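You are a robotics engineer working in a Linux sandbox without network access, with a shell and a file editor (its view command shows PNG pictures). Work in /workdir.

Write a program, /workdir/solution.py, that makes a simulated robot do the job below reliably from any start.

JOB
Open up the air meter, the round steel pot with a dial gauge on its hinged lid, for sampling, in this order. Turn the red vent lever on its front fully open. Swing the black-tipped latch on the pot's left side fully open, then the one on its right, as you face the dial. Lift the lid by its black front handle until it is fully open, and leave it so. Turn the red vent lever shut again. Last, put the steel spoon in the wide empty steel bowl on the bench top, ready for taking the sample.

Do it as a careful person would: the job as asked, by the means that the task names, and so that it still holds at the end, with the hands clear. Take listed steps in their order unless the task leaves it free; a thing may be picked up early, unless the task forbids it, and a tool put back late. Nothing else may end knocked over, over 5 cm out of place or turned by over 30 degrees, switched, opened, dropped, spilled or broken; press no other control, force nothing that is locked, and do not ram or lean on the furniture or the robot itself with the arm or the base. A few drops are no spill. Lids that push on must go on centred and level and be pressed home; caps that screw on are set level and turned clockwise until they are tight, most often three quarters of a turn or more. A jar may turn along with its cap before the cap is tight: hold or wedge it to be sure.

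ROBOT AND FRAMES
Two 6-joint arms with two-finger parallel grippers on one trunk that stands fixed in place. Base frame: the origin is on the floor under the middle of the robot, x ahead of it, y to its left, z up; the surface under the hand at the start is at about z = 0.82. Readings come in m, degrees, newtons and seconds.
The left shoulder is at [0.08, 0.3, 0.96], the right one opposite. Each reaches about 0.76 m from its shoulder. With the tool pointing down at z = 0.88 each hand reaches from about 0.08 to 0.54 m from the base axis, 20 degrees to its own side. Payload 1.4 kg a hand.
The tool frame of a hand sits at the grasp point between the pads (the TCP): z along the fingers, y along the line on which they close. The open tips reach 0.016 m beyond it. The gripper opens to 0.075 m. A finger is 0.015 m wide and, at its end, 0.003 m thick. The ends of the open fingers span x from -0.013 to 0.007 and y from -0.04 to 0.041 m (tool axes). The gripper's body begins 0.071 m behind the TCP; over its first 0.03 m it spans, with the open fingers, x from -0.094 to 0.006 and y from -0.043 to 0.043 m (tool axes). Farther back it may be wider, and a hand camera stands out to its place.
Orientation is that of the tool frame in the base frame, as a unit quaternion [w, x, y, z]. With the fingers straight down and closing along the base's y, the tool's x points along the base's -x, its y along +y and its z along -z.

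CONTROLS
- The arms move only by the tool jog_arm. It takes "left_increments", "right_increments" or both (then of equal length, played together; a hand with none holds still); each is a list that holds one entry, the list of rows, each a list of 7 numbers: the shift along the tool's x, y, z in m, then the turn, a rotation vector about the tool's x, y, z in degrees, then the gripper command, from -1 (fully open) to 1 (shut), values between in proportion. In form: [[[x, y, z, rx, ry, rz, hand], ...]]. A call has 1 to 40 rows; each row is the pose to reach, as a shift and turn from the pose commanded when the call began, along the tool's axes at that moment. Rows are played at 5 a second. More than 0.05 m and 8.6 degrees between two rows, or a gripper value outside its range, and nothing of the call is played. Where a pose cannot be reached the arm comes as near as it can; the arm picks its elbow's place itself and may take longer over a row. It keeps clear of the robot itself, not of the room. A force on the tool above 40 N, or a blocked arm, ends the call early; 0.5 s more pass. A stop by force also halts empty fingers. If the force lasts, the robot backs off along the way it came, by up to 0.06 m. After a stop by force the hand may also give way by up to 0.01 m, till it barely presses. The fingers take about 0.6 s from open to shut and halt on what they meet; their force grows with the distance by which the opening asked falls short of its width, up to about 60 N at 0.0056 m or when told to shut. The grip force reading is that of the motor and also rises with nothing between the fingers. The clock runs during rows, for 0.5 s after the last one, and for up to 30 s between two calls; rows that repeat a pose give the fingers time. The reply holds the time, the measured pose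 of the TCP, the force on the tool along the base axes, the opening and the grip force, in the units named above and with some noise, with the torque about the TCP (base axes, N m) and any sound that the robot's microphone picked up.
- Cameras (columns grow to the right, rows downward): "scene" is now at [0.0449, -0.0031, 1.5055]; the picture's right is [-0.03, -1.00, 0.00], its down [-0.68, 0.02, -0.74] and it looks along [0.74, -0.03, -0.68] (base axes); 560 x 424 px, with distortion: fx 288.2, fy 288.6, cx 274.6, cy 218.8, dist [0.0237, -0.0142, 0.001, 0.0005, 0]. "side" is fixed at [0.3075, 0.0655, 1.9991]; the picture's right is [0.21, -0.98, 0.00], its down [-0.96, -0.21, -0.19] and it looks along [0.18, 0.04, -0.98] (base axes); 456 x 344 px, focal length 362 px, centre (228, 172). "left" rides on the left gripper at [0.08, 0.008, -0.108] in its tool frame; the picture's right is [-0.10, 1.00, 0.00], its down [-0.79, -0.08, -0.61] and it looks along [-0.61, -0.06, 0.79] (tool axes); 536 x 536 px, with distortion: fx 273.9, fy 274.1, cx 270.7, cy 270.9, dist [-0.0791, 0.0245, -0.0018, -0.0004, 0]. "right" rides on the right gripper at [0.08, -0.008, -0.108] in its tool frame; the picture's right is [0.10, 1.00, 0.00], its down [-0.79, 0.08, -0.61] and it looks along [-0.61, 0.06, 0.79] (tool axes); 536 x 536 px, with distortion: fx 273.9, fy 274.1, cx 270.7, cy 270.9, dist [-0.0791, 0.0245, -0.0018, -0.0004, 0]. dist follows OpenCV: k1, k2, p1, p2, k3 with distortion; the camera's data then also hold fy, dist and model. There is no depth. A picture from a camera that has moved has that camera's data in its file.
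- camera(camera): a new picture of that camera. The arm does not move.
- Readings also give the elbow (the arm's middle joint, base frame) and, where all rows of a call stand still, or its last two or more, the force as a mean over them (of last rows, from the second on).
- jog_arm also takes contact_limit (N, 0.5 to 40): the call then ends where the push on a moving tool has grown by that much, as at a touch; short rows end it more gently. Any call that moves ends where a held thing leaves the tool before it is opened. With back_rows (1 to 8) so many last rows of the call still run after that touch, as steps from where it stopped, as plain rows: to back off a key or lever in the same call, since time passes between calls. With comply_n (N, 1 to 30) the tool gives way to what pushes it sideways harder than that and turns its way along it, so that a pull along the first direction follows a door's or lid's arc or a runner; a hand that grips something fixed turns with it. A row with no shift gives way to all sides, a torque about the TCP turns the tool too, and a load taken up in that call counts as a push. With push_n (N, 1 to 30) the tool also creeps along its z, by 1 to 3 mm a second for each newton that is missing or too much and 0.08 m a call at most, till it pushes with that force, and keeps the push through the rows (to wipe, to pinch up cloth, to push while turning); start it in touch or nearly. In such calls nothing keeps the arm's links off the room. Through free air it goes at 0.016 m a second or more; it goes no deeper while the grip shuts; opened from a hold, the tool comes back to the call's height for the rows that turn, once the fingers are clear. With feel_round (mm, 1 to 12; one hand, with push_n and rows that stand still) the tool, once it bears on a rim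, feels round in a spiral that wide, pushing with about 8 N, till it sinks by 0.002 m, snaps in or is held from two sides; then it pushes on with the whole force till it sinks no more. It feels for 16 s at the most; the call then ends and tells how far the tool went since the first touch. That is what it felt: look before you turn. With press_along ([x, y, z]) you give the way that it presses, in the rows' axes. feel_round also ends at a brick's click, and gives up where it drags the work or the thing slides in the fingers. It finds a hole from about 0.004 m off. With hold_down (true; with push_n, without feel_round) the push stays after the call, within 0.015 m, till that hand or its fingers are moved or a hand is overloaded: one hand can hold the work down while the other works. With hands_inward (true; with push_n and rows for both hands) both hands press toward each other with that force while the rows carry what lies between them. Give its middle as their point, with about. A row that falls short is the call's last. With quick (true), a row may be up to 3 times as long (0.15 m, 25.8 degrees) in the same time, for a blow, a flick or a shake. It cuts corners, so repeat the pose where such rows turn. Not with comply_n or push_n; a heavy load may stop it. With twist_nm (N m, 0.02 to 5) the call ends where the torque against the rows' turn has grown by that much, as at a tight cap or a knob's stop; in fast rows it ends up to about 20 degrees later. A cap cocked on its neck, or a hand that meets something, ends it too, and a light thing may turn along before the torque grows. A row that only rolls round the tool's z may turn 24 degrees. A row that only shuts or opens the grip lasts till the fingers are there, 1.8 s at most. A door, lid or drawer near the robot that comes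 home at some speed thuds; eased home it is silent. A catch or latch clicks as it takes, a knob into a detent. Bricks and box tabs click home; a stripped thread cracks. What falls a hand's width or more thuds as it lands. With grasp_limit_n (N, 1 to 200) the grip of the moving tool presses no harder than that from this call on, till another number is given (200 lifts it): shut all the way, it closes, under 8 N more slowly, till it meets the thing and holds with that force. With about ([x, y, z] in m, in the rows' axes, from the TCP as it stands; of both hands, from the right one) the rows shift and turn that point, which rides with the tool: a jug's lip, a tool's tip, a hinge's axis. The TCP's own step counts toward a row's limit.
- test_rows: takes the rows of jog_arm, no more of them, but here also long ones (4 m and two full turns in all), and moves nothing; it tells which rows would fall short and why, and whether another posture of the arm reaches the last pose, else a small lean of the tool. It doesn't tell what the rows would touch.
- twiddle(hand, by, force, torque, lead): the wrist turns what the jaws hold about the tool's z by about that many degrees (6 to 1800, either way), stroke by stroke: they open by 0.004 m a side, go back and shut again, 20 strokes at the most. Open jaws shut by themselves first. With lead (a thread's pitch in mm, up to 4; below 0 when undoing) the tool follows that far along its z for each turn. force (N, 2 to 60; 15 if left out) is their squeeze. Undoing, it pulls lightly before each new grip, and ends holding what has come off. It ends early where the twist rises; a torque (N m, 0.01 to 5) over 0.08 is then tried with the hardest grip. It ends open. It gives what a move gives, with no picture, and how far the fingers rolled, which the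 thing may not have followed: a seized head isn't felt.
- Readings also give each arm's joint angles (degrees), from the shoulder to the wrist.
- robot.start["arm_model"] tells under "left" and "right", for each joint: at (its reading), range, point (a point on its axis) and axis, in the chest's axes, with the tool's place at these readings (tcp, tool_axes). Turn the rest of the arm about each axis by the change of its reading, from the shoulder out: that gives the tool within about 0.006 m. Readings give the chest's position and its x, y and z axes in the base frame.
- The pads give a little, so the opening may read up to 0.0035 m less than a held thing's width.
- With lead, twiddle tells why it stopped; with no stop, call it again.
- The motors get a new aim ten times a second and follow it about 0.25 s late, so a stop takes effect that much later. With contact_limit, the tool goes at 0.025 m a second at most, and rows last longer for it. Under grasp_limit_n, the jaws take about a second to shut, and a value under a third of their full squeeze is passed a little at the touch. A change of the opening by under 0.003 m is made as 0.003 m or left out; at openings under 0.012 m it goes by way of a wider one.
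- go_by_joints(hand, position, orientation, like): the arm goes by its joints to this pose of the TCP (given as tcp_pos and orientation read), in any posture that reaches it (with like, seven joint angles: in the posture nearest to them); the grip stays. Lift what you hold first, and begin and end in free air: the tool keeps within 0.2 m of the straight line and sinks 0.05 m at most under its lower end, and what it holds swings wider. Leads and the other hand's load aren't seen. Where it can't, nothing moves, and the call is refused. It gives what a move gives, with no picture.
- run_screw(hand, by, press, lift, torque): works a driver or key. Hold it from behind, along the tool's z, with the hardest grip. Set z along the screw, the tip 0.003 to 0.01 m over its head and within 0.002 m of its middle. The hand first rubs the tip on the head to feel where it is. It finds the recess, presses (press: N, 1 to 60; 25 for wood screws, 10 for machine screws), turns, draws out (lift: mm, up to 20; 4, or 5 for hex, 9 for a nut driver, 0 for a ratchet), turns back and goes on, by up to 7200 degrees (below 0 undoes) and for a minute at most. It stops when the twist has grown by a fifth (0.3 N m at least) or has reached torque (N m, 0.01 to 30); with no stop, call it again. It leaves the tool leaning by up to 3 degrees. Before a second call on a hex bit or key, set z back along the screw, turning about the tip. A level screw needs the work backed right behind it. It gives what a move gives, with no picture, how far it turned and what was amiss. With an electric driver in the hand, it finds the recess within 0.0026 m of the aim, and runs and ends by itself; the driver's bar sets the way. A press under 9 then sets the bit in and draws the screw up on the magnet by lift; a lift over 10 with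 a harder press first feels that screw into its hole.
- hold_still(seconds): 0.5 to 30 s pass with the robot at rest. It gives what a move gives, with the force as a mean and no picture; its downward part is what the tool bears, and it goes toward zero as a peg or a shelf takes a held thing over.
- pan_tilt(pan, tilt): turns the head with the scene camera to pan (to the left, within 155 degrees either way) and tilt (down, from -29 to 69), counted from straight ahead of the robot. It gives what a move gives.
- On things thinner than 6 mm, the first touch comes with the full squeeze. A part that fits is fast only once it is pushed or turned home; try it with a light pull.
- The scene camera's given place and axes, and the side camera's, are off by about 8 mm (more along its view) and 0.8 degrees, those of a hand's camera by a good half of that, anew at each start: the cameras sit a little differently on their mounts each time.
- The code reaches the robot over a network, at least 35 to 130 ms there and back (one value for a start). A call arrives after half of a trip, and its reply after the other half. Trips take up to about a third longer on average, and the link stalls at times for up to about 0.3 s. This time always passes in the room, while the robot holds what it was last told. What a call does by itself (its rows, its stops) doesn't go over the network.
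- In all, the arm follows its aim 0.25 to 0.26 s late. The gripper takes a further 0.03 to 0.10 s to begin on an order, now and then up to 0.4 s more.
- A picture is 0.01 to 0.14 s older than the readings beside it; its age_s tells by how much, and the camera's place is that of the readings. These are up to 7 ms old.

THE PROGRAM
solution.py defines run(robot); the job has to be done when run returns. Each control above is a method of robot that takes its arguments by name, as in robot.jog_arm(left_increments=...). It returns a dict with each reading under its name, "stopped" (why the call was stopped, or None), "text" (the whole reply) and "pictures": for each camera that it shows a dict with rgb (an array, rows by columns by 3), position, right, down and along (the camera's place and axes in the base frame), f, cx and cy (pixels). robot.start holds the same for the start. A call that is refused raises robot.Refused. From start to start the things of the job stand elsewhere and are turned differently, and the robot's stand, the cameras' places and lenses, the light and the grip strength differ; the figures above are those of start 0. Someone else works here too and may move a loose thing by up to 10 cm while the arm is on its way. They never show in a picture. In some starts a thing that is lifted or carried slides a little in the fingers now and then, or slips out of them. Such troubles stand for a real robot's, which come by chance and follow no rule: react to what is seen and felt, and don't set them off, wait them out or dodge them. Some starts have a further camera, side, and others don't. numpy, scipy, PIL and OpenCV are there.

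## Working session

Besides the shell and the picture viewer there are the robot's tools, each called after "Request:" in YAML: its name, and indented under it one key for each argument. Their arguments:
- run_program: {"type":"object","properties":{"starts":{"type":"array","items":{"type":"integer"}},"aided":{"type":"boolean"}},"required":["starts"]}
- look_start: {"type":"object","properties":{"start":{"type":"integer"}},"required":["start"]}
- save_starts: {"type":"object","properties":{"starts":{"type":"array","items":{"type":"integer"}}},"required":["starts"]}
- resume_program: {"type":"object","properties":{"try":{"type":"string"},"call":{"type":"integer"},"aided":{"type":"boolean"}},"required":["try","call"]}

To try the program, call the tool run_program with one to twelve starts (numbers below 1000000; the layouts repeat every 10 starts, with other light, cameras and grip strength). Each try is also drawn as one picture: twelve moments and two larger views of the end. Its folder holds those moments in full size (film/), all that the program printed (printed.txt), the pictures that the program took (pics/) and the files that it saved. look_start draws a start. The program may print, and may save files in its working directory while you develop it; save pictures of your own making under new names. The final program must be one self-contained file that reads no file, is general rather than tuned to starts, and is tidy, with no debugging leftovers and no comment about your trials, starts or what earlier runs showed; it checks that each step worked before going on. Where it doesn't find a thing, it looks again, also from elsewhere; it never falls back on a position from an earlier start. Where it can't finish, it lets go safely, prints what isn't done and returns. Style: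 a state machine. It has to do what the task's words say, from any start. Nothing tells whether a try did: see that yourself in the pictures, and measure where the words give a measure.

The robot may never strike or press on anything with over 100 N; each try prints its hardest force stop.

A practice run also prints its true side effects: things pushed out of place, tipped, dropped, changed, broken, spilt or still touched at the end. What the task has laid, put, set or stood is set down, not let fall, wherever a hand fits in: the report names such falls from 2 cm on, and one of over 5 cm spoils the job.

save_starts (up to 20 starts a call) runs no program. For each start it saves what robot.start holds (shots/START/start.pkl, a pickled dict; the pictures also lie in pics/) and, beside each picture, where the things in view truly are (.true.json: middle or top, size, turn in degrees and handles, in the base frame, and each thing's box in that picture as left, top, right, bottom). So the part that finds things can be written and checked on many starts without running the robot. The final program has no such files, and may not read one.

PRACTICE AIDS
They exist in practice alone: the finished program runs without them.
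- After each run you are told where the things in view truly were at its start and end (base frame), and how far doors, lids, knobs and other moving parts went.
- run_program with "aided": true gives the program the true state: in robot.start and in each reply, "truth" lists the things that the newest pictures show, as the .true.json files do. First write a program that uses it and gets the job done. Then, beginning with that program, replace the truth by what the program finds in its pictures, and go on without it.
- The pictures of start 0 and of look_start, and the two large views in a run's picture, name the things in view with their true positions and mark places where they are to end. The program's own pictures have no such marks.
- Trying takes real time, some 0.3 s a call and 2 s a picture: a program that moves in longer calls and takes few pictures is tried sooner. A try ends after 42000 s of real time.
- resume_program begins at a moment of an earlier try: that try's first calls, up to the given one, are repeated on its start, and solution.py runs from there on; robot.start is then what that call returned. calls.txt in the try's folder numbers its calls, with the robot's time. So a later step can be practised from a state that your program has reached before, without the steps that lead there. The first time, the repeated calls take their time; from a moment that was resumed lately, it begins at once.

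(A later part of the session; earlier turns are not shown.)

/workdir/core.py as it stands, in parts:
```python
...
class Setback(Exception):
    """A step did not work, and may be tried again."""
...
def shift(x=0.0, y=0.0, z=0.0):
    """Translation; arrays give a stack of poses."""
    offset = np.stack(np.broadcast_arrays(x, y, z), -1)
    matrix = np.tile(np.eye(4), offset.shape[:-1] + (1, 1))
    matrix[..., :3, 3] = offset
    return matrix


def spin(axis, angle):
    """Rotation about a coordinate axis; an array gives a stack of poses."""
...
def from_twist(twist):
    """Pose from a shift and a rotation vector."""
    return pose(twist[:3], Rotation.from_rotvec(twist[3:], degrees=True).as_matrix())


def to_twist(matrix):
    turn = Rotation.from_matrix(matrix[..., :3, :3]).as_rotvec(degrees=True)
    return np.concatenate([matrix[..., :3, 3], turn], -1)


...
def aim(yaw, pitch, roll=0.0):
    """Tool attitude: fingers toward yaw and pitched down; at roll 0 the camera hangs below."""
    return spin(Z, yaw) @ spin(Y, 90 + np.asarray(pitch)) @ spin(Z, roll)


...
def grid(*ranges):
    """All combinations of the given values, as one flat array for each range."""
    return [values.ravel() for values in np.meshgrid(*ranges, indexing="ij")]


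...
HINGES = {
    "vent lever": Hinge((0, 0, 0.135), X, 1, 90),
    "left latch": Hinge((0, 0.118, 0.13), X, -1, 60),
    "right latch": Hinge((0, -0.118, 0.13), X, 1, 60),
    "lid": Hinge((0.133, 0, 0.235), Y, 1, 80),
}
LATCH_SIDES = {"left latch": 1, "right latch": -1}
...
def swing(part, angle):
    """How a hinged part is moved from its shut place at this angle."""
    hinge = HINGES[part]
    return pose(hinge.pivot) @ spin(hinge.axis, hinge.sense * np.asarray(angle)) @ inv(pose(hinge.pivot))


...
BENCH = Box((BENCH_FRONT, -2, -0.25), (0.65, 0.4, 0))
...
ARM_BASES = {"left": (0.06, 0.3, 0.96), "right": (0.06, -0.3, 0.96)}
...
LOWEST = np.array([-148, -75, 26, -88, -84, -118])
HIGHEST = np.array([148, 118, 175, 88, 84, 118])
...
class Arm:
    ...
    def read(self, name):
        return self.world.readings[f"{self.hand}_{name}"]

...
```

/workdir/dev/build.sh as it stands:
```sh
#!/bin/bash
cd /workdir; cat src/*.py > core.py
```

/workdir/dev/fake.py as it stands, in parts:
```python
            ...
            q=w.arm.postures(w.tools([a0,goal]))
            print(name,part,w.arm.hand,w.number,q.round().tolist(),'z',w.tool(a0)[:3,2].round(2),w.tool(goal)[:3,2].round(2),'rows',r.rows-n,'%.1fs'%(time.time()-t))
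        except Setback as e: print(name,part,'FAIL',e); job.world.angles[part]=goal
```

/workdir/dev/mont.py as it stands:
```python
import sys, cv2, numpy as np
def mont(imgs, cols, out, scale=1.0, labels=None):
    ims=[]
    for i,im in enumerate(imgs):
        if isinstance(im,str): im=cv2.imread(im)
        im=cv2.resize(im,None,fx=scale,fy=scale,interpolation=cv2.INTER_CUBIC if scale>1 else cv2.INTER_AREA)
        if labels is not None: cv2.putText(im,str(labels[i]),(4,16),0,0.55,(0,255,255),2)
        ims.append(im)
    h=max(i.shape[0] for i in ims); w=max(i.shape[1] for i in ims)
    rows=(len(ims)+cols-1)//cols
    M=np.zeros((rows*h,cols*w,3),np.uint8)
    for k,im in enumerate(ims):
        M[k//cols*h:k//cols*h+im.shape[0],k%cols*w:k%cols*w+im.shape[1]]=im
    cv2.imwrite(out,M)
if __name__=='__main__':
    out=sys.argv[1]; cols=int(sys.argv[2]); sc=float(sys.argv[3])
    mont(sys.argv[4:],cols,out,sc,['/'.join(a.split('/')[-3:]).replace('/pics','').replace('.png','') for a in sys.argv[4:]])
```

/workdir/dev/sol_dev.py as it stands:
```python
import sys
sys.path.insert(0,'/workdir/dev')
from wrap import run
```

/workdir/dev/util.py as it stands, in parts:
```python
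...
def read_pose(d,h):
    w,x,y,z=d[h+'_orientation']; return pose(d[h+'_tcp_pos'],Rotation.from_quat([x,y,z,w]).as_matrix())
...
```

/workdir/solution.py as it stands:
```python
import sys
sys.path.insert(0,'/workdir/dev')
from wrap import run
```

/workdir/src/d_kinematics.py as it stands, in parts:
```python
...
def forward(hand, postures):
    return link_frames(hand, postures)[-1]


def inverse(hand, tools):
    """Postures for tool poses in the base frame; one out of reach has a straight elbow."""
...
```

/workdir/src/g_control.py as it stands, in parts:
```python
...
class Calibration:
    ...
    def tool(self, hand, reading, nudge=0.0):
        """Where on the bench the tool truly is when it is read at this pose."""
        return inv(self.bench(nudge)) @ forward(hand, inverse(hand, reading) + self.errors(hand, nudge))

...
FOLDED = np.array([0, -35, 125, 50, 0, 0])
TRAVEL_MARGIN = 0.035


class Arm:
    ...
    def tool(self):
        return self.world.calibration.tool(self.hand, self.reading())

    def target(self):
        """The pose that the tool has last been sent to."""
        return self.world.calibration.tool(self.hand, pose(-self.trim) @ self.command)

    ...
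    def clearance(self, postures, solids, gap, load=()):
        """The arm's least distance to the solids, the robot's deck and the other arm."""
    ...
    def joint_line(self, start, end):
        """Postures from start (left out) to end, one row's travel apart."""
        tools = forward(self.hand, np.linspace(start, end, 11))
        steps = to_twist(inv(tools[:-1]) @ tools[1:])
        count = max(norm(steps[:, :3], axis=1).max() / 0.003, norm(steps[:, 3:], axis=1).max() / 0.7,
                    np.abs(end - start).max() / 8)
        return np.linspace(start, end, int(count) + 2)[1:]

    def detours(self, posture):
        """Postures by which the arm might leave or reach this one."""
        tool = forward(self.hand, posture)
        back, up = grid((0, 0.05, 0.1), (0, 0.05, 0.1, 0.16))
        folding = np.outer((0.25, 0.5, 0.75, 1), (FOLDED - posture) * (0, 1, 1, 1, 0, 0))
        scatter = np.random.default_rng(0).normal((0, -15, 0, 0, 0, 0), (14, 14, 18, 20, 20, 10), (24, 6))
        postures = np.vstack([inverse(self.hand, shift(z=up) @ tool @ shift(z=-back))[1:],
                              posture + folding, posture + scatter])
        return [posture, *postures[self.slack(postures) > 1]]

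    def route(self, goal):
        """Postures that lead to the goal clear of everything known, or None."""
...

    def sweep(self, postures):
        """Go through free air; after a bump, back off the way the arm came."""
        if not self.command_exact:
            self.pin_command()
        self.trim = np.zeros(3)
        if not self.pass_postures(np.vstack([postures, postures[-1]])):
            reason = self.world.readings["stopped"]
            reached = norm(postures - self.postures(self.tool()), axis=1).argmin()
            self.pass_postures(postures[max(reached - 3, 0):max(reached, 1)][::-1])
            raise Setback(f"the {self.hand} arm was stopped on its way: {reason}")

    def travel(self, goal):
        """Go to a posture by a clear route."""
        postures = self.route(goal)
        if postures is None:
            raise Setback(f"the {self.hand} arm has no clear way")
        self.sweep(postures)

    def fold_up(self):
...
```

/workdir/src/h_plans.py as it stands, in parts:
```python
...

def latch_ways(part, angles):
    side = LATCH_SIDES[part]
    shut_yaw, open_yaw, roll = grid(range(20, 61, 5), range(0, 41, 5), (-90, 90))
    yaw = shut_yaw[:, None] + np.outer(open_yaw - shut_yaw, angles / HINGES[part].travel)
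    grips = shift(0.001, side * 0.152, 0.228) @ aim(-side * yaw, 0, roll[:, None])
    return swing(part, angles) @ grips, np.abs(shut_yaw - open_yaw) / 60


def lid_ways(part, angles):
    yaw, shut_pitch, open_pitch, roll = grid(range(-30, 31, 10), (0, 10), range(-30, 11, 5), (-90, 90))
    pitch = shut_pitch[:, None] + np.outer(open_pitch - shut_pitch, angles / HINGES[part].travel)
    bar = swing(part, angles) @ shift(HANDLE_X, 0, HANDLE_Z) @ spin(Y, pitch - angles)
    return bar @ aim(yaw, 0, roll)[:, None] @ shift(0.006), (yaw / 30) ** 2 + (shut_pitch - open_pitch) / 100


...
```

```bash
cd /workdir; python3 - <<'E'
import re
p='src/h_plans.py'; s=open(p).read()
a=s.index('def latch_ways'); b=s.index('def lid_ways')
s=s[:a]+'''def latch_ways(part, angles):
    side = LATCH_SIDES[part]
    pitch, shut_yaw, twist, roll = grid(range(15, 61, 5), range(-5, 46, 5), (0, 5, 10), (-90, 90))
    yaw = shut_yaw[:, None] - np.outer(twist, angles / HINGES[part].travel)
    grips = shift(0, side * 0.1505, 0.228) @ spin(Y, pitch[:, None]) @ aim(-side * yaw, 0, roll[:, None])
    return swing(part, angles) @ grips @ shift(0.005, 0, -0.004), twist / 30 + ((pitch - 32) / 35) ** 2


'''+s[b:]
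open(p,'w').write(s)
E
dev/build.sh; python3 dev/fake.py
```

```text
.05 vent lever left 33 [[-50.0, 11.0, 137.0, -58.0, 50.0, 0.0], [-58.0, 39.0, 122.0, -71.0, 58.0, 90.0]] z [1. 0. 0.] [ 1. -0.  0.] rows 66 0.4s
.05 left latch left 433 [[-9.0, 17.0, 85.0, 30.0, -19.0, 83.0], [13.0, 34.0, 118.0, -67.0, -63.0, 16.0]] z [ 0.64 -0.42 -0.64] [ 0.64 -0.77  0.05] rows 68 2.3s
.05 right latch right 432 [[22.0, 23.0, 78.0, 30.0, 9.0, -74.0], [1.0, 32.0, 121.0, -67.0, 49.0, -18.0]] z [ 0.64  0.42 -0.64] [0.64 0.77 0.05] rows 81 0.9s
.05 lid left 76 [[-42.0, -1.0, 147.0, -56.0, 32.0, -90.0], [-22.0, 39.0, 42.0, -11.0, 11.0, -82.0]] z [ 0.98 -0.17  0.  ] [ 0.93 -0.17  0.34] rows 113 0.5s
.05 vent lever left 33 [[-58.0, 39.0, 122.0, -71.0, 58.0, 90.0], [-50.0, 11.0, 137.0, -58.0, 50.0, 0.0]] z [ 1. -0.  0.] [1. 0. 0.] rows 83 0.4s
.15 vent lever left 27 [[-33.0, -5.0, 154.0, -60.0, 28.0, 0.0], [-49.0, 23.0, 143.0, -68.0, 48.0, 84.0]] z [ 1.   -0.09  0.  ] [ 1.   -0.   -0.09] rows 61 0.4s
.15 left latch left 468 [[5.0, 21.0, 76.0, 43.0, -4.0, -86.0], [26.0, 38.0, 90.0, 15.0, -62.0, -110.0]] z [ 0.64  0.   -0.77] [ 0.64 -0.66 -0.38] rows 91 2.4s
.15 right latch right 504 [[31.0, 37.0, 53.0, 41.0, 8.0, -66.0], [13.0, 38.0, 114.0, -70.0, 43.0, -13.0]] z [ 0.56  0.5  -0.66] [0.56 0.82 0.1 ] rows 84 1.2s
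.15 lid left 98 [[-22.0, -21.0, 151.0, -30.0, 12.0, -94.0], [-11.0, 31.0, 46.0, 4.0, 0.0, -88.0]] z [ 0.97 -0.17 -0.17] [ 0.97 -0.17  0.17] rows 113 0.7s
.15 vent lever left 27 [[-49.0, 23.0, 143.0, -68.0, 48.0, 84.0], [-33.0, -5.0, 154.0, -60.0, 28.0, 0.0]] z [ 1.   -0.   -0.09] [ 1.   -0.09  0.  ] rows 75 0.6s
.2 vent lever left 27 [[-22.0, -10.0, 159.0, -59.0, 17.0, 0.0], [-42.0, 19.0, 151.0, -74.0, 42.0, 86.0]] z [ 1.   -0.09  0.  ] [ 1.   -0.   -0.09] rows 62 0.4s
.2 left latch left 468 [[12.0, 23.0, 73.0, 44.0, -8.0, -81.0], [32.0, 45.0, 77.0, 30.0, -64.0, -100.0]] z [ 0.64  0.   -0.77] [ 0.64 -0.66 -0.38] rows 90 2.1s
.2 right latch right 438 [[37.0, 42.0, 50.0, 36.0, 2.0, -65.0], [21.0, 40.0, 112.0, -71.0, 31.0, -17.0]] z [ 0.61  0.5  -0.61] [0.61 0.78 0.13] rows 88 1.1s
.2 lid left 136 [[-17.0, -26.0, 154.0, -27.0, 17.0, -93.0], [-8.0, 29.0, 43.0, 12.0, 8.0, -89.0]] z [ 0.98  0.   -0.17] [1.   0.   0.09] rows 114 0.7s
.2 vent lever left 28 [[-43.0, 21.0, 148.0, -71.0, 48.0, 85.0], [-22.0, -14.0, 155.0, -46.0, 17.0, -2.0]] z [ 0.99  0.09 -0.09] [ 0.99 -0.09 -0.09] rows 75 0.5s
45 vent lever left 26 [[33.0, 5.0, 152.0, -72.0, 7.0, 1.0], [16.0, 21.0, 147.0, -73.0, 24.0, 87.0]] z [ 0.99 -0.09  0.09] [ 0.99 -0.09 -0.09] rows 65 0.3s
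45 left latch FAIL the left arm has no clear way
45 right latch left 38 [[13.0, 35.0, 82.0, -2.0, 55.0, -104.0], [5.0, 61.0, 76.0, -68.0, 61.0, -11.0]] z [ 0.88  0.42 -0.23] [0.91 0.38 0.17] rows 76 0.9s
45 lid left 110 [[38.0, -6.0, 152.0, -56.0, 7.0, -90.0], [41.0, 44.0, 39.0, -18.0, 3.0, -88.0]] z [1. 0. 0.] [0.91 0.   0.42] rows 91 0.4s
45 vent lever left 27 [[14.0, 23.0, 145.0, -72.0, 31.0, 87.0], [33.0, 0.0, 150.0, -60.0, 7.0, 0.0]] z [ 1.   -0.   -0.09] [ 1.   -0.09  0.  ] rows 77 0.6s
-45 vent lever right 20 [[-24.0, 8.0, 149.0, -73.0, -31.0, -3.0], [-46.0, 11.0, 155.0, -65.0, -4.0, 90.0]] z [ 0.98 -0.17  0.09] [ 0.98 -0.09 -0.17] rows 68 0.3s
-45 left latch FAIL the right arm has no clear way
-45 right latch FAIL the right arm has no clear way
-45 lid FAIL the right arm has no clear way
-45 vent lever right 22 [[-52.0, 13.0, 153.0, -65.0, 12.0, 89.0], [-25.0, -0.0, 144.0, -47.0, -30.0, 3.0]] z [ 0.98  0.09 -0.17] [ 0.98 -0.17 -0.09] rows 47 0.1s
-.1 vent lever right 26 [[46.0, 11.0, 145.0, -75.0, -51.0, -6.0], [32.0, 14.0, 160.0, -78.0, -37.0, 93.0]] z [ 0.99 -0.09  0.09] [ 0.99 -0.09 -0.09] rows 68 0.4s
-.1 left latch left 367 [[-29.0, 25.0, 79.0, 22.0, -2.0, 72.0], [-10.0, 32.0, 122.0, -70.0, -36.0, 19.0]] z [ 0.69 -0.42 -0.58] [ 0.69 -0.72  0.07] rows 90 1.3s
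-.1 right latch right 607 [[-1.0, 31.0, 56.0, 63.0, 5.0, 90.0], [-21.0, 43.0, 82.0, 29.0, 67.0, 103.0]] z [ 0.5   0.09 -0.86] [ 0.5   0.79 -0.36] rows 74 1.0s
-.1 lid FAIL the right arm has no clear way
-.1 vent lever left 32 [[-67.0, 56.0, 85.0, -51.0, 62.0, 90.0], [-63.0, 37.0, 105.0, -63.0, 62.0, 10.0]] z [ 1.   -0.09  0.  ] [1.   0.   0.09] rows 105 0.8s
.3 vent lever left 27 [[4.0, -9.0, 158.0, -59.0, -9.0, -0.0], [-21.0, 15.0, 160.0, -79.0, 21.0, 88.0]] z [ 1.   -0.09  0.  ] [ 1.   -0.   -0.09] rows 58 0.2s
.3 left latch left 336 [[25.0, 28.0, 72.0, 32.0, -19.0, -73.0], [39.0, 56.0, 61.0, 26.0, -66.0, -106.0]] z [ 0.77  0.   -0.64] [ 0.77 -0.56 -0.32] rows 90 1.1s
.3 right latch FAIL the left arm has no clear way
.3 lid left 134 [[10.0, -22.0, 151.0, -29.0, -10.0, -88.0], [5.0, 33.0, 44.0, 4.0, -5.0, -91.0]] z [ 0.98  0.   -0.17] [0.98 0.   0.17] rows 89 0.7s
.3 vent lever left 16 [[-23.0, 4.0, 154.0, -51.0, 27.0, 83.0], [10.0, -11.0, 153.0, -46.0, -25.0, 2.0]] z [ 0.96  0.09 -0.26] [ 0.96 -0.26 -0.09] rows 78 0.5s
0 vent lever left 33 [[-59.0, 15.0, 131.0, -57.0, 59.0, 0.0], [-65.0, 42.0, 114.0, -66.0, 65.0, 90.0]] z [1. 0. 0.] [ 1. -0.  0.] rows 68 0.4s
0 left latch left 433 [[-17.0, 13.0, 91.0, 27.0, -13.0, 78.0], [6.0, 28.0, 128.0, -71.0, -57.0, 17.0]] z [ 0.64 -0.42 -0.64] [ 0.64 -0.77  0.05] rows 66 1.8s
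0 right latch right 432 [[17.0, 13.0, 91.0, 27.0, 13.0, -78.0], [-6.0, 28.0, 128.0, -71.0, 57.0, -17.0]] z [ 0.64  0.42 -0.64] [0.64 0.77 0.05] rows 82 1.2s
0 lid left 78 [[-53.0, 3.0, 144.0, -56.0, 43.0, -90.0], [-29.0, 38.0, 39.0, -3.0, 18.0, -82.0]] z [ 0.98 -0.17  0.  ] [ 0.95 -0.17  0.25] rows 110 0.8s
0 vent lever left 33 [[-65.0, 42.0, 114.0, -66.0, 65.0, 90.0], [-59.0, 15.0, 131.0, -57.0, 59.0, 0.0]] z [ 1. -0.  0.] [1. 0. 0.] rows 77 0.5s
```

```bash
cd /workdir; python3 - <<'E'
p='src/g_control.py'; s=open(p).read()
a=s.index('    def detours'); b=s.index('    def sweep')
s=s[:a]+'''    def route(self, goal, margin):
        """Postures that lead to the goal and, but near their ends, keep this far from everything known."""
        solids = self.world.solids() + [BENCH]
        ends = np.array([self.postures(self.target()), goal])
        end_places = forward(self.hand, ends)[:, :3, 3]
        end_room = self.clearance(ends, solids, self.opening, self.load) - 0.003

        def is_clear(a, b):
            path = self.joint_line(a, b)
            away = norm(forward(self.hand, path)[:, None, :3, 3] - end_places, axis=-1)
            needed = np.minimum((end_room + 0.15 * away).min(1), margin)
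            return (self.clearance(path, solids, self.opening, self.load) >= needed).all()

        corners = connect(*ends, is_clear)
        return corners and np.vstack([self.joint_line(a, b) for a, b in zip(corners, corners[1:])])

'''+s[b:]
s=s.replace('''        postures = self.route(goal)
        if postures is None:
            raise Setback(f"the {self.hand} arm has no clear way")
        self.sweep(postures)
''','''        for margin in TRAVEL_MARGINS:
            postures = self.route(goal, margin)
            if postures is not None:
                return self.sweep(postures)
        raise Setback(f"the {self.hand} arm has no clear way")
''')
s=s.replace('''TRAVEL_MARGIN = 0.035
''','''TRAVEL_MARGINS = (0.035, 0.02)
JOINT_COST = np.array([1, 1, 0.7, 0.5, 0.4, 0.25])


def connect(start, goal, is_clear):
    """Corners of a clear path between two postures, from random trees grown at both ends; or None."""
    if is_clear(start, goal):
        return [start, goal]
    random, trees = np.random.default_rng(0), ([[start]], [[goal]])
    for side in 250 * (0, 1):
        lure = (goal, start)[side] if random.random() < 0.5 else np.r_[(start, goal)[side][0], FOLDED[1:]]
        lure = np.clip(lure + random.normal(0, 16, 6) / JOINT_COST, LOWEST + 4, HIGHEST - 4)
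        branch = min(trees[side], key=lambda path: norm((path[-1] - lure) * JOINT_COST))
        corner = branch[-1] + (lure - branch[-1]) * random.uniform(0.1, 0.6)
        if is_clear(branch[-1], corner):
            trees[side].append(branch + [corner])
            other = min(trees[1 - side], key=lambda path: norm((path[-1] - corner) * JOINT_COST))
            if is_clear(corner, other[-1]):
                corners = branch + [corner] + other[::-1]
                return tighten(corners[::-1] if side else corners, is_clear)
    return None


def tighten(corners, is_clear):
    """Shorten a path by dropping its corners or drawing them in."""
    for share in (0.5, 0.5, 0.3, 0.3, 0.15):
        for k in range(len(corners) - 2, 0, -1):
            before, corner, after = corners[k - 1:k + 2]
            drawn_in = corner + share * ((before + after) / 2 - corner)
            if is_clear(before, after):
                del corners[k]
            elif is_clear(before, drawn_in) and is_clear(drawn_in, after):
                corners[k] = drawn_in
    return corners
''')
open(p,'w').write(s)
p='dev/fake.py'; s=open(p).read()
s=s.replace("""print(name,part,w.arm.hand,w.number,q.round().tolist(),'z',w.tool(a0)[:3,2].round(2),w.tool(goal)[:3,2].round(2),'rows',r.rows-n,'%.1fs'%(time.time()-t))""","""print(name,part,w.arm.hand,w.number,'rows',r.rows-n,'%.1fs'%(time.time()-t),end=' | ' if goal else '\\n')""")
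open(p,'w').write(s)
E
dev/build.sh; python3 dev/fake.py; cp dev/sol_dev.py solution.py
```

```text
.05 vent lever left 33 rows 64 0.4s | .05 left latch left 433 rows 66 1.1s | .05 right latch right 432 rows 82 1.1s | .05 lid left 76 rows 107 0.4s | .05 vent lever left 33 rows 71 0.3s
.15 vent lever left 27 rows 68 0.4s | .15 left latch left 468 rows 78 1.3s | .15 right latch right 504 rows 82 1.1s | .15 lid left 98 rows 106 0.6s | .15 vent lever left 27 rows 71 0.3s
.2 vent lever left 27 rows 60 0.2s | .2 left latch left 468 rows 79 1.2s | .2 right latch right 438 rows 84 1.1s | .2 lid left 136 rows 105 0.6s | .2 vent lever left 28 rows 72 0.3s
45 vent lever left 26 rows 64 0.3s | 45 left latch left 402 rows 73 1.2s | 45 right latch left 38 rows 84 1.1s | 45 lid left 110 rows 95 0.4s | 45 vent lever left 27 rows 80 0.4s
-45 vent lever right 20 rows 68 0.2s | -45 left latch right 39 rows 72 0.8s | -45 right latch right 403 rows 82 1.1s | -45 lid right 111 rows 90 0.4s | -45 vent lever right 22 rows 79 0.3s
-.1 vent lever right 26 rows 81 0.6s | -.1 left latch left 367 rows 85 1.1s | -.1 right latch right 607 rows 74 1.0s | -.1 lid right 117 rows 108 0.6s | -.1 vent lever left 32 rows 96 0.4s
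.3 vent lever left 27 rows 58 0.2s | .3 left latch left 336 rows 78 1.0s | .3 right latch left 337 rows 85 1.2s | .3 lid left 134 rows 103 0.6s | .3 vent lever left 16 rows 77 0.3s
0 vent lever left 33 rows 65 0.4s | 0 left latch left 433 rows 67 1.1s | 0 right latch right 432 rows 80 1.0s | 0 lid left 78 rows 111 0.5s | 0 vent lever left 33 rows 71 0.3s
```

Request:
run_program:
  starts: [0]
  aided: true

```text
start 0: the program crashed; ended at 91 s after 61 calls; force stops 0; side effects: air meter left clamp is still touched; picture: runs/005_start0/film.png
truly, at the start (base frame, m): air content meter petcock middle [0.437, 0.15, 0.983], turned to 0.0 degrees (shut 0.0, open 90.0); air content meter left clamp middle [0.58, 0.284, 1.016], turned to 0.0 degrees (shut 0.0, open 60.0); air content meter right clamp middle [0.58, 0.016, 1.016], turned to 0.0 degrees (shut 0.0, open 60.0); air content meter lid middle [0.577, 0.148, 1.082], turned to -0.0 degrees (shut 0.0, open 80.0); sampling spoon middle [0.528, -0.1, 0.829], turned -44.0 degrees; weighing bowl middle [0.546, -0.292, 0.86], turned 170.0 degrees; island south second drawer middle [0.537, -0.4, 0.673], slid to 0.0 (shut 0.0, open 0.26); air content meter main valve button middle [0.54, 0.215, 1.095], slid to -0.0 (shut 0.0, open 0.004); rag middle [0.614, 0.41, 0.826], its own corners [[0.607, 0.46, 0.821], [0.527, 0.397, 0.821], [0.576, 0.335, 0.821], [0.706, 0.376, 0.821]], 68% lying open; porous stone middle [0.497, 0.13, 0.655], turned -131.0 degrees; porous stone middle [0.544, 0.207, 0.655], turned -23.0 degrees; island south first drawer middle [0.537, 0.15, 0.673], slid to 0.0 (shut 0.0, open 0.26); air content meter gauge needle middle [0.522, 0.155, 1.16], turned to -0.0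 degrees (shut 0.0, open 270.0)
truly, at the end (base frame, m): air content meter petcock middle [0.437, 0.122, 0.955], turned to 90.0 degrees (shut 0.0, open 90.0); air content meter left clamp middle [0.58, 0.333, 0.969], turned to 60.0 degrees (shut 0.0, open 60.0); air content meter right clamp middle [0.58, 0.016, 1.016], turned to 0.0 degrees (shut 0.0, open 60.0); air content meter lid middle [0.577, 0.148, 1.082], turned to -0.0 degrees (shut 0.0, open 80.0); sampling spoon middle [0.528, -0.1, 0.829], turned -44.0 degrees; weighing bowl middle [0.546, -0.292, 0.86], turned 170.0 degrees; rag middle [0.614, 0.41, 0.826], its own corners [[0.607, 0.46, 0.821], [0.527, 0.397, 0.821], [0.576, 0.335, 0.821], [0.706, 0.376, 0.821]], 68% lying open; air content meter main valve button middle [0.54, 0.215, 1.095], slid to -0.0 (shut 0.0, open 0.004); air content meter gauge needle middle [0.522, 0.155, 1.16], turned to -0.0 degrees (shut 0.0, open 270.0); island south first drawer middle [0.537, 0.15, 0.673], slid to 0.0 (shut 0.0, open 0.26); flow table plate middle [0.95, 0.23, 1.027], slid to -0.0 (shut 0.0, open 0.012); air content meter pump lever middle [0.499, 0.09, 1.249], turned to -28.0 degrees (shut -28.0, open 0.0); porous stone middle [0.497, 0.13, 0.655], turned -131.0 degrees; island south second drawer middle [0.537, -0.4, 0.673], slid to 0.0 (shut 0.0, open 0.26); drop-hammer tester hammer middle [0.581, -0.5, 1.305], slid to 0.299 (shut -0.045, open 0.3)
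truly, parts that move: air content meter petcock turns from 0 (shut) to 90 (open) degrees: 0 at the start, 0 to 90 on the way, 90 at the end; air content meter left clamp turns from 0 (shut) to 60 (open) degrees: 0 at the start, 0 to 60 on the way, 60 at the end; air content meter right clamp turns from 0 (shut) to 60 (open) degrees: 0 at the start, 0 to 0 on the way, 0 at the end; air content meter lid turns from 0 (shut) to 80 (open) degrees: -0 at the start, -0 to -0 on the way, -0 at the end; island south second drawer slides from 0 (shut) to 260 (open) mm: 0 at the start, 0 to 0 on the way, 0 at the end; air content meter main valve button slides from 0 (shut) to 4 (open) mm: -0 at the start, -0 to -0 on the way, -0 at the end; island south first drawer slides from 0 (shut) to 260 (open) mm: 0 at the start, 0 to 0 on the way, 0 at the end; air content meter gauge needle turns from 0 (shut) to 270 (open) degrees: -0 at the start, -0 to -0 on the way, -0 at the end
[-0 2 -2] r[-0 -0 0] F[4 4 1] gap74.7/0 T pet=90.0 lef=52.1 rig=0.0 lid=-0.0 
#51 look_at_meter/view T pet=90.0 lef=52.1 rig=0.0 lid=-0.0 
   refind_meter 0.79 [ 1.9 -3.1  1.3] [0.  0.1 0. ] (0.4s)
   update [ 0.579  0.148  0.822 -0.048] [ 0.7 -0.5  0.1  1.  -1.7 -0.7] left [0.3 0.6 0.1] [ 0.2 -0.2  0. ] (0.0s)
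   read_angle left latch 52.5 (0.2s)
#52 open_left_latch/open_to l t80.8 p[-32 253 192] e[-0 2 -4] r[-0 0 0] F[2 2 -1] gap49.6/0 T pet=90.0 lef=52.1 rig=0.0 lid=-0.0 
#53 glide/follow l t81.8 p[-24 240 186] e[-1 2 -1] r[-0 -0 -0] F[3 4 2] gap49.6/0 T pet=90.0 lef=52.1 rig=0.0 lid=-0.0 
#54 glide/follow l t83.7 p[-3 216 177] e[-1 1 7] r[0 -1 -0] F[4 4 2] gap49.6/0 T pet=90.0 lef=52.1 rig=0.0 lid=-0.0 
#55 open_left_latch/settle l t84.5 p[-3 215 172] e[-2 1 9] r[0 -1 -0] F[-1 1 2] gap49.6/0 T pet=90.0 lef=52.1 rig=0.0 lid=-0.0 
#56 open_left_latch/settle l t85.3 p[-2 215 169] e[-2 2 8] r[-0 -1 -0] F[-5 -4 2] gap49.6/0 T pet=90.0 lef=52.1 rig=0.0 lid=-0.0 
#57 open_left_latch/grasp l t87.6 p[-2 215 167] e[-2 1 6] r[0 -1 -0] F[-2 -1 2] gap26.6/35 T pet=90.0 lef=52.1 rig=0.0 lid=-0.0 
#58 open_left_latch/follow l t88.4 p[-3 217 163] e[-2 1 8] r[1 -0 0] F[-0 1 2] gap26.6/35 T pet=90.0 lef=54.4 rig=0.0 lid=-0.0 
   held 56.5 asked 55.625
#59 open_left_latch/follow l t89.3 p[-3 219 157] e[-2 1 7] r[0 -0 0] F[1 2 2] gap26.6/36 T pet=90.0 lef=58.2 rig=0.0 lid=-0.0 
   held 60.0 asked 58.75
#60 open_left_latch/follow l t90.4 p[-2 219 153] e[-1 1 9] r[1 -1 0] F[0 4 3] gap26.6/36 T pet=90.0 lef=60.0 rig=0.0 lid=-0.0 
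   held 62.0 asked 61.875
#61 open_left_latch/follow l t91.3 p[-2 220 153] e[-1 -0 14] r[1 -2 -1] F[-3 2 3] gap26.6/36 T pet=90.0 lef=60.0 rig=0.0 lid=-0.0 
   held 62.0 asked 65.0
Traceback (most recent call last):
  File "/workdir/dev/wrap.py", line 49, in run
    body(job) if body else job.run()
                           ~~~~~~~^^
  File "/workdir/core.py", line 980, in run
    state = state()
  File "/workdir/core.py", line 1008, in open_left_latch
    self.work("left latch", 60)
    ~~~~~~~~~^^^^^^^^^^^^^^^^^^
  File "/workdir/core.py", line 1076, in work
    print("   held", way.angle_held(), "asked", piece[-1])
                                                ~~~~~^^^^
IndexError: index -1 is out of bounds for axis 0 with size 0
```

```bash
cd /workdir; sed -e 's/ rig=0.0//; s/ lid=-0.0//' runs/005_start0/printed.txt | head -88 | cut -c1-150
```

```text
#1 fold_up/pin_command l t0.9 p[306 299 885] e[0 -0 0] r[-0 0 -0] F[1 -0 0] gap75.1/0 T pet=0.0 lef=0.0 
#2 find_meter/fold_up l t3.0 p[294 300 1024] e[-1 1 0] r[-0 0 -0] F[-0 -2 1] gap75.1/0 T pet=0.0 lef=0.0 
#3 fold_up/pin_command r t3.8 p[396 -297 884] e[0 0 0] r[-0 -0 -0] F[0 1 -0] gap75.1/0 T pet=0.0 lef=0.0 
#4 find_meter/fold_up r t6.3 p[295 -298 1024] e[1 0 1] r[0 0 0] F[1 1 2] gap75.1/0 T pet=0.0 lef=0.0 
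#5 find_meter T pet=0.0 lef=0.0 
#6 find_meter/scene_view T pet=0.0 lef=0.0 
   search_meter 0.82 (3.0s)
#7 take_up/travel l t12.3 p[-247 69 245] e[-4 3 -5] r[0 1 0] F[-1 1 -3] gap75.1/0 T pet=0.0 lef=0.0 
#8 look_at_meter/view T pet=0.0 lef=0.0 
   fit_fingers 0.84 [-3.3  2.7  4.9] [-0.  -0.2 -0.1] (0.4s)
   refind_meter 0.77 [-7.5  2.2 -1.1] [-0.2  0.1  1.2] (0.5s)
   update [0.585 0.148 0.82  0.276] [ 0.1  0.1  0.1  0.1 -0.6 -1. ] left [-0.3 -0.1 -0.1] [-0.  0.  0.] (0.0s)
   choose_way vent lever left 26 [-33.   2. 156. -73.  29.   3.] [-47.  23. 144. -70.  42.  85.] (0.0s)
#9 open_vent/travel l t20.1 p[-195 4 173] e[1 -0 -0] r[0 0 -0] F[2 -0 1] gap75.1/0 T pet=0.0 lef=0.0 
#10 look_at_meter/view T pet=0.0 lef=0.0 
   refind_meter 0.77 [-1.9  5.5 -4. ] [ 0.2  0.7 -0.7] (0.5s)
   update [ 0.58   0.146  0.823 -0.362] [ 0.5 -0.4 -0.3  1.2 -1.8 -0.2] left [-0.4 -0.  -0.1] [-0.   0.2  0. ] (0.0s)
   read_angle vent lever 0.0 (0.2s)
#11 open_vent/open_to l t22.2 p[-188 4 175] e[1 -0 2] r[-0 -0 -0] F[0 1 2] gap40.0/0 T pet=0.0 lef=0.0 
#12 glide/follow l t23.0 p[-183 4 175] e[-2 1 0] r[0 0 -0] F[-2 2 0] gap40.0/0 T pet=0.0 lef=0.0 
#13 glide/follow l t24.6 p[-149 1 179] e[-3 1 1] r[0 -0 0] F[-4 1 -1] gap40.0/0 T pet=0.0 lef=0.0 
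#14 open_vent/settle l t25.5 p[-146 0 176] e[-3 1 -1] r[0 0 0] F[-6 1 3] gap40.0/0 T pet=0.0 lef=0.0 
#15 open_vent/settle l t26.4 p[-146 0 175] e[-3 1 -4] r[0 0 0] F[-2 -0 -1] gap40.0/0 T pet=0.0 lef=0.0 
#16 open_vent/settle l t27.2 p[-145 -1 176] e[-2 1 -6] r[1 0 0] F[0 -1 -5] gap40.0/0 T pet=0.0 lef=0.0 
#17 open_vent/grasp l t28.6 p[-144 1 176] e[-1 2 -6] r[0 0 1] F[-0 -1 0] gap15.9/60 T pet=0.0 lef=0.0 
#18 open_vent/follow l t29.9 p[-145 -7 175] e[-2 5 -5] r[-4 1 1] F[-2 3 -0] gap15.9/60 T pet=9.7 lef=0.0 
   held 9.5 asked 14.549999999999999
#19 open_vent/follow l t31.1 p[-145 -16 173] e[-2 6 -4] r[-5 0 2] F[-5 4 0] gap15.9/60 T pet=23.7 lef=0.0 
   held 23.5 asked 29.099999999999998
#20 open_vent/follow l t32.4 p[-145 -25 168] e[-2 6 -2] r[-5 -0 1] F[-3 2 0] gap15.9/60 T pet=37.9 lef=0.0 
   held 38.0 asked 43.65
#21 open_vent/follow l t33.6 p[-145 -33 160] e[-2 5 -1] r[-5 -0 2] F[-5 4 -0] gap15.9/60 T pet=52.4 lef=0.0 
   held 52.0 asked 58.199999999999996
#22 open_vent/follow l t34.9 p[-145 -38 153] e[-2 5 1] r[-6 -1 1] F[-4 3 0] gap15.9/60 T pet=65.7 lef=0.0 
   held 65.0 asked 72.75
#23 open_vent/follow l t36.1 p[-145 -40 142] e[-2 4 1] r[-6 -1 1] F[-3 2 1] gap15.9/60 T pet=80.8 lef=0.0 
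   held 80.0 asked 87.3
#24 open_vent/follow l t37.2 p[-144 -41 136] e[-1 3 2] r[-6 -1 1] F[-4 4 4] gap15.9/60 T pet=90.0 lef=0.0 
   held 89.0 asked 97.0
#25 open_vent/relax l t38.5 p[-145 -40 136] e[-0 1 0] r[-0 -0 0] F[-2 1 1] gap15.9/60 T pet=90.0 lef=0.0 
#26 open_vent/open_to l t39.8 p[-145 -40 136] e[-0 1 0] r[-0 -0 0] F[-1 2 1] gap40.0/0 T pet=90.0 lef=0.0 
#27 glide/follow l t41.5 p[-193 -38 136] e[1 -0 -3] r[1 0 0] F[3 -1 -3] gap40.0/0 T pet=90.0 lef=0.0 
#28 open_vent/open_to l t42.9 p[-193 -38 137] e[1 -1 -2] r[1 0 -0] F[2 -2 -2] gap74.7/0 T pet=90.0 lef=0.0 
#29 look_at_meter/view T pet=90.0 lef=0.0 
   refind_meter 0.74 [1.1 2.5 1.5] [ 0.3 -0.4 -0.7] (0.5s)
   update [ 0.58   0.145  0.824 -0.329] [ 0.7 -0.4 -0.1  0.3 -2.   0.6] left [-0.8  0.6  0.1] [ 0.3  0.4 -0. ] (0.0s)
   read_angle vent lever 89.0 (0.2s)
   choose_way left latch left 540 [  7.  27.  64.  54.  -9. -84.] [  26.   44.   80.   28.  -68. -102.] (0.2s)
#30 open_left_latch/travel l t52.5 p[-33 149 273] e[-2 -1 0] r[1 -1 -0] F[-5 -2 -4] gap74.7/0 T pet=90.0 lef=0.0 
#31 look_at_meter/view T pet=90.0 lef=0.0 
   refind_meter 0.83 [5.7 6.6 1.6] [-0.  -1.8  1. ] (0.4s)
   update [ 0.578  0.148  0.822 -0.028] [ 0.3 -0.5  0.4  0.6 -1.8 -1.4] left [ 0.1 -0.1 -0.6] [0.  0.4 0.4] (0.0s)
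   read_angle left latch 0.0 (0.2s)
#32 open_left_latch/open_to l t54.6 p[-31 142 272] e[-2 -1 0] r[0 -1 -0] F[-5 -2 -2] gap50.0/0 T pet=90.0 lef=0.0 
#33 glide/follow l t55.7 p[-25 146 265] e[-2 -3 5] r[-0 -0 0] F[3 -0 5] gap50.0/0 T pet=90.0 lef=0.0 
#34 open_left_latch/settle l t56.5 p[-23 150 261] e[-2 -2 5] r[0 -0 0] F[2 -0 3] gap50.0/0 T pet=90.0 lef=0.0 
#35 glide/follow l t58.4 p[-2 150 232] e[-2 2 5] r[0 -0 -0] F[3 0 3] gap50.0/0 T pet=90.0 lef=0.0 
#36 open_left_latch/settle l t59.2 p[-2 146 232] e[-1 2 6] r[-0 -0 -0] F[0 -0 2] gap50.0/0 T pet=90.0 lef=0.0 
#37 open_left_latch/grasp l t61.2 p[-3 146 231] e[-2 1 5] r[-0 -0 -0] F[4 0 5] gap27.0/35 T pet=90.0 lef=0.1 
#38 open_left_latch/follow l t62.5 p[-3 152 230] e[-2 -12 11] r[2 -2 -3] F[0 -4 2] gap27.4/38 T pet=90.0 lef=1.0 
   held 3.5 asked 11.470588235294118
#39 open_left_latch/follow l t64.3 p[-3 157 228] e[-1 -25 20] r[3 -6 -7] F[-1 -5 2] gap28.1/37 T pet=90.0 lef=2.5 
   held 6.5 asked 22.941176470588236
#40 open_left_latch/follow l t65.6 p[-3 183 212] e[-1 -14 19] r[-2 -3 -4] F[1 -0 3] gap28.1/37 T pet=90.0 lef=19.2 
   held 23.0 asked 34.411764705882355
#41 open_left_latch/follow l t66.7 p[-3 195 201] e[-1 -11 20] r[-1 -2 -2] F[-1 -2 4] gap28.1/36 T pet=90.0 lef=28.2 
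   held 32.0 asked 42.05882352941177
#42 open_left_latch/follow l t67.8 p[-3 204 189] e[-1 -8 20] r[-1 -2 -2] F[-2 -1 4] gap28.1/36 T pet=90.0 lef=36.5 
   held 40.0 asked 49.70588235294118
#43 open_left_latch/follow l t68.9 p[-3 211 177] e[-1 -6 22] r[-1 -3 -2] F[-1 -1 3] gap27.8/35 T pet=90.0 lef=44.2 
   held 47.5 asked 57.352941176470594
#44 open_left_latch/follow l t70.1 p[-3 217 164] e[-2 -4 22] r[-1 -3 -2] F[-1 1 4] gap27.8/35 T pet=90.0 lef=52.1 
   held 55.5 asked 65.0
#45 open_left_latch/relax l t71.4 p[-3 216 165] e[-0 -1 1] r[-0 -0 -0] F[3 1 -1] gap27.8/35 T pet=90.0 lef=52.1 
#46 open_left_latch/open_to l t72.7 p[-4 215 164] e[-1 -1 0] r[-0 0 -0] F[-2 -3 -1] gap49.6/0 T pet=90.0 lef=52.1 
#47 glide/follow l t74.3 p[-31 255 177] e[0 -2 2] r[1 0 -0] F[-1 -2 -0] gap49.6/0 T pet=90.0 lef=52.1 
#48 open_left_latch/open_to l t75.5 p[-30 255 177] e[0 -2 2] r[1 0 -0] F[-2 -2 1] gap74.7/0 T pet=90.0 lef=52.1 
#49 look_at_meter/view T pet=90.0 lef=52.1 
   refind_meter 0.69 [-1.8  0.3  2.2] [ 0.3  0.4 -0.2] (0.4s)
   update [ 0.578  0.148  0.822 -0.13 ] [ 0.3 -0.6  0.5  0.7 -1.8 -0.9] left [-0.6 -0.3  0.6] [-0.1  0.2 -0.1] (0.0s)
   read_angle left latch 52.5 (0.2s)
open_left_latch: the left latch stands at 52 degrees, not at 60
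   choose_way left latch left 534 [ 25.  39.  77.  37. -56. -96.] [  26.   42.   80.   32.  -63. -100.] (0.2s)
#50 open_left_latch/travel l t78.3 p[-31 249 192] e[-0 2 -2] r[-0 -0 0] F[4 4 1] gap74.7/0 T pet=90.0 lef=52.1 
#51 look_at_meter/view T pet=90.0 lef=52.1 
   refind_meter 0.79 [ 1.9 -3.1  1.3] [0.  0.1 0. ] (0.4s)
   update [ 0.579  0.148  0.822 -0.048] [ 0.7 -0.5  0.1  1.  -1.7 -0.7] left [0.3 0.6 0.1] [ 0.2 -0.2  0. ] (0.0s)
   read_angle left latch 52.5 (0.2s)
```

View /workdir/runs/005_start0/film.png

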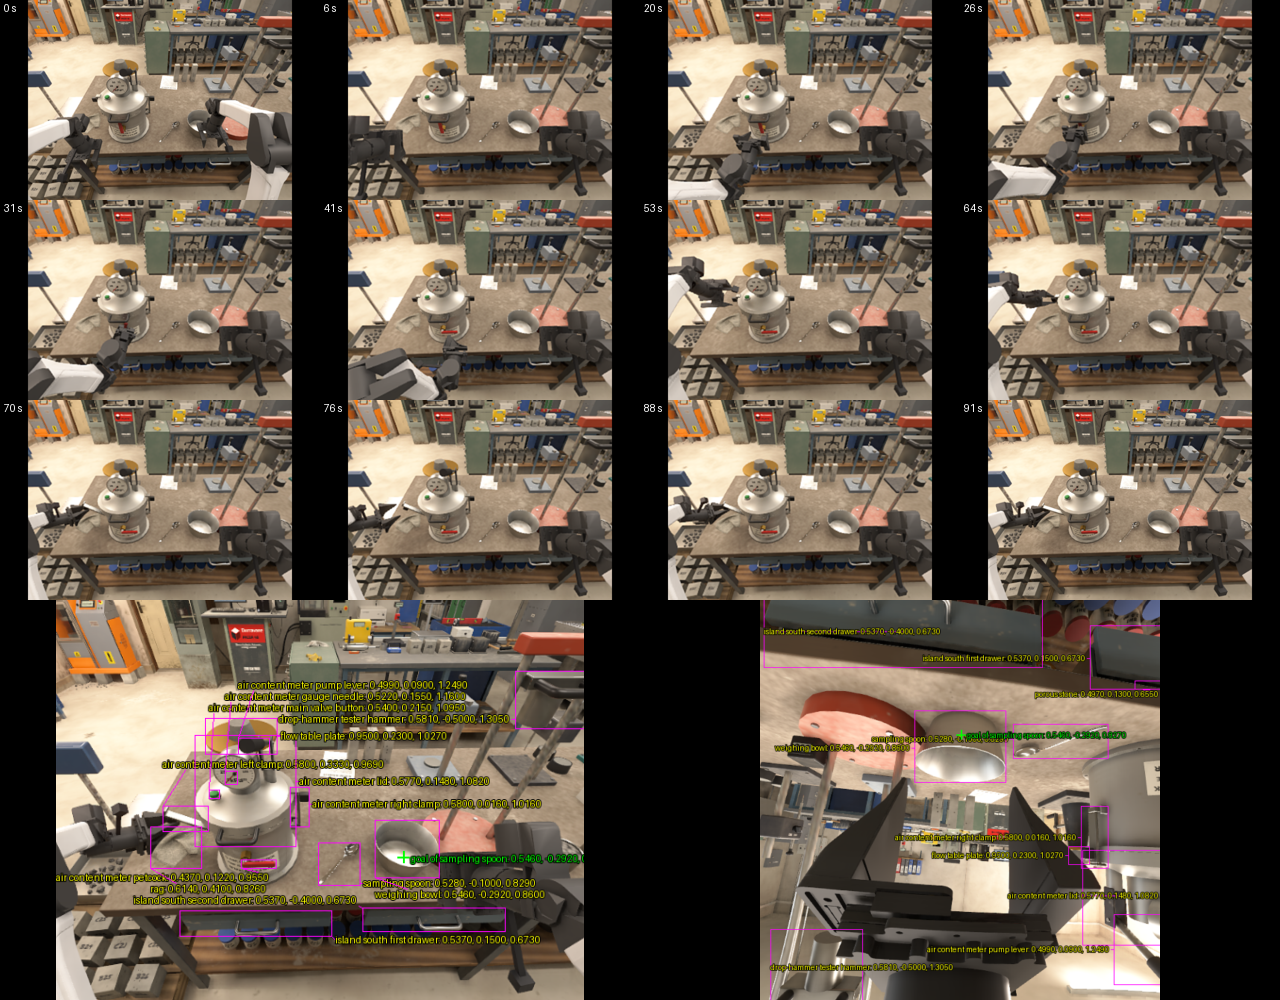

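```bash
cd /workdir/dev; cat > stiff.py <<'E'
from util import *
def jac(h,q):
    T=forward(h,q); J=np.zeros((6,6))
    for i in range(6):
        U=forward(h,q+1e-3*np.eye(6)[i]); J[:3,i]=(U-T)[:3,3]/np.radians(1e-3); J[3:,i]=to_twist(U@inv(T))[3:]/1e-3
    return J
for run_ in sys.argv[1:]:
    start,log=pickle.load(open(run_+'/log.pkl','rb')); C={h:read_pose(start,h) for h in ARM_BASES}; E=[];Tq=[]
    for name,kw,d in log:
        if name!='jog_arm' or isinstance(d,str): continue
        h=next(k[:-11] for k in kw if k.endswith('_increments')); C[h]=C[h]@from_twist(np.array(kw[h+'_increments'][0][-1][:6])); R=read_pose(d,h)
        if d['stopped']: C[h]=R; continue
        q=inverse(h,R); E.append(inverse(h,C[h])-q); Tq.append(-jac(h,q).T@np.r_[d[h+'_wrist_force'],d[h+'_moment']])
    E=np.radians(E);Tq=np.array(Tq)
    for i in range(6):
        k,b=np.polyfit(E[:,i],Tq[:,i],1); print(i,'K %.1f b %.2f corr %.2f  std e %.2f deg, median |e| %.2f'%(k,b,np.corrcoef(E[:,i],Tq[:,i])[0,1],np.degrees(E[:,i].std()),np.degrees(np.median(abs(E[:,i])))))
E
python3 stiff.py ../runs/005_start0; python3 - <<'E'
import pickle
s,log=pickle.load(open('/workdir/runs/005_start0/log.pkl','rb'))
print(log[39][2]['text']); print([k for k in log[39][2]])
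E
```

```text
0 K 81.5 b -0.05 corr 0.74  std e 0.49 deg, median |e| 0.25
1 K 43.3 b 0.25 corr 0.51  std e 0.59 deg, median |e| 0.55
2 K 45.3 b 0.20 corr 0.68  std e 0.75 deg, median |e| 0.48
3 K 3.9 b 0.12 corr 0.11  std e 0.88 deg, median |e| 0.66
4 K 19.6 b -0.01 corr 0.78  std e 1.08 deg, median |e| 0.40
5 K 7.9 b 0.02 corr 0.90  std e 1.99 deg, median |e| 0.30
time: 65.6
left_tcp_pos: [0.5792, 0.3325, 1.0286]
left_orientation: [0.011, 0.654, -0.608, 0.45]
left_wrist_force: [1.2, -0.2, 2.8]
left_moment: [0.01, 0.41, -0.96]
left_finger_gap: 0.0281
left_grip_force: 36.9
left_joint angles: [-20.5, 34.6, 0.0, 71.9, 43.5, 43.4, 86.8]
left_elbow: [0.2189, 0.359, 1.177]
right_tcp_pos: [0.2952, -0.2985, 1.0245]
right_orientation: [0.339, -0.002, 0.941, 0.003]
right_wrist_force: [0.7, 0.4, 2.4]
right_moment: [0.03, 0.04, 0.0]
right_finger_gap: 0.0751
right_grip_force: 0.1
right_joint angles: [0.2, -34.4, 0.0, 124.4, 50.3, 89.7, 0.0]
right_elbow: [-0.069, -0.3, 1.1779]
left joints allow a turn about the tool's z of: [210.0, -20.0]
chest position: [-0.0001, -0.0, 0.9599]
chest axes: [[1.0, 0.0, 0.0], [0.0, 1.0, 0.0], [0.0, 0.0, 1.0]]
head pan, tilt: [-2.0, 42.5]
['stopped', 'text', 'time', 'left_tcp_pos', 'left_orientation', 'left_wrist_force', 'left_moment', 'left_finger_gap', 'left_grip_force', 'left_joint angles', 'left_elbow', 'right_tcp_pos', 'right_orientation', 'right_wrist_force', 'right_moment', 'right_finger_gap', 'right_grip_force', 'right_joint angles', 'right_elbow', "left joints allow a turn about the tool's z of", 'chest position', 'chest axes', 'head pan, tilt', 'truth', 'pictures']
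```

```bash
cd /workdir/dev; cat >> stiff.py <<'E'
    for e,t in zip(E,Tq):
        if np.abs(np.degrees(e)).max()>1.8: print(np.degrees(e).round(1),t.round(2))
E
python3 stiff.py ../runs/005_start0
```

```text
0 K 81.5 b -0.05 corr 0.74  std e 0.49 deg, median |e| 0.25
1 K 43.3 b 0.25 corr 0.51  std e 0.59 deg, median |e| 0.55
2 K 45.3 b 0.20 corr 0.68  std e 0.75 deg, median |e| 0.48
3 K 3.9 b 0.12 corr 0.11  std e 0.88 deg, median |e| 0.66
4 K 19.6 b -0.01 corr 0.78  std e 1.08 deg, median |e| 0.40
5 K 7.9 b 0.02 corr 0.90  std e 1.99 deg, median |e| 0.30
[-0.5  0.1 -1.1  0.7 -1.   4.2] [-1.12  0.46 -0.49  0.29 -0.84  0.6 ]
[-0.4  0.2 -1.   0.8 -1.3  4.5] [-0.64  1.26 -0.34  0.78 -0.77  0.56]
[-0.4  0.2 -1.1  1.5 -1.2  4.6] [-0.62  0.64 -0.44  0.3  -0.78  0.65]
[-0.2  0.2 -0.8  1.6 -1.2  4.4] [-0.67  1.18 -0.59  0.86 -0.82  0.58]
[-0.2  0.6 -0.7  1.5 -1.   5.3] [-0.83  0.97 -0.32  0.76 -0.95  0.68]
[-0.   0.4 -0.6  1.8 -0.9  4.6] [-0.41  0.94 -0.01  0.72 -0.74  0.72]
[-0.1  0.5 -0.5  1.7 -0.5  5.1] [-0.64  2.    0.14  1.04 -0.81  0.65]
[ 0.3  1.2 -2.   1.4 -0.4 -0.2] [ 0.82 -0.33 -1.48 -1.37  0.22 -0.27]
[ 1.5  0.9  1.1 -0.7 -0.7 -2.7] [ 2.    1.15  0.79  0.23  0.26 -0.39]
[ 2.4  1.7  0.8  0.8  1.2 -5.8] [ 3.32  1.69  0.85  0.23  0.52 -0.98]
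[ 0.9  0.6  1.5 -0.8  3.6 -1.7] [ 1.1   0.88  0.69 -0.02  0.68 -0.24]
[ 0.7  0.9  1.3 -1.   2.9 -0.8] [ 1.62  1.52  0.59 -0.31  1.09 -0.12]
[ 0.5  0.8  1.7 -1.9  2.7 -0.8] [ 0.79  1.83  0.76 -0.18  0.9  -0.03]
[ 0.4  1.3  0.7 -0.2  2.9 -0.1] [ 0.74  1.43  0.55 -0.09  0.89 -0.08]
[ 0.2  1.2  1.2 -0.9  2.8 -0.6] [-0.17  1.75  0.94  0.05  1.01  0.03]
```

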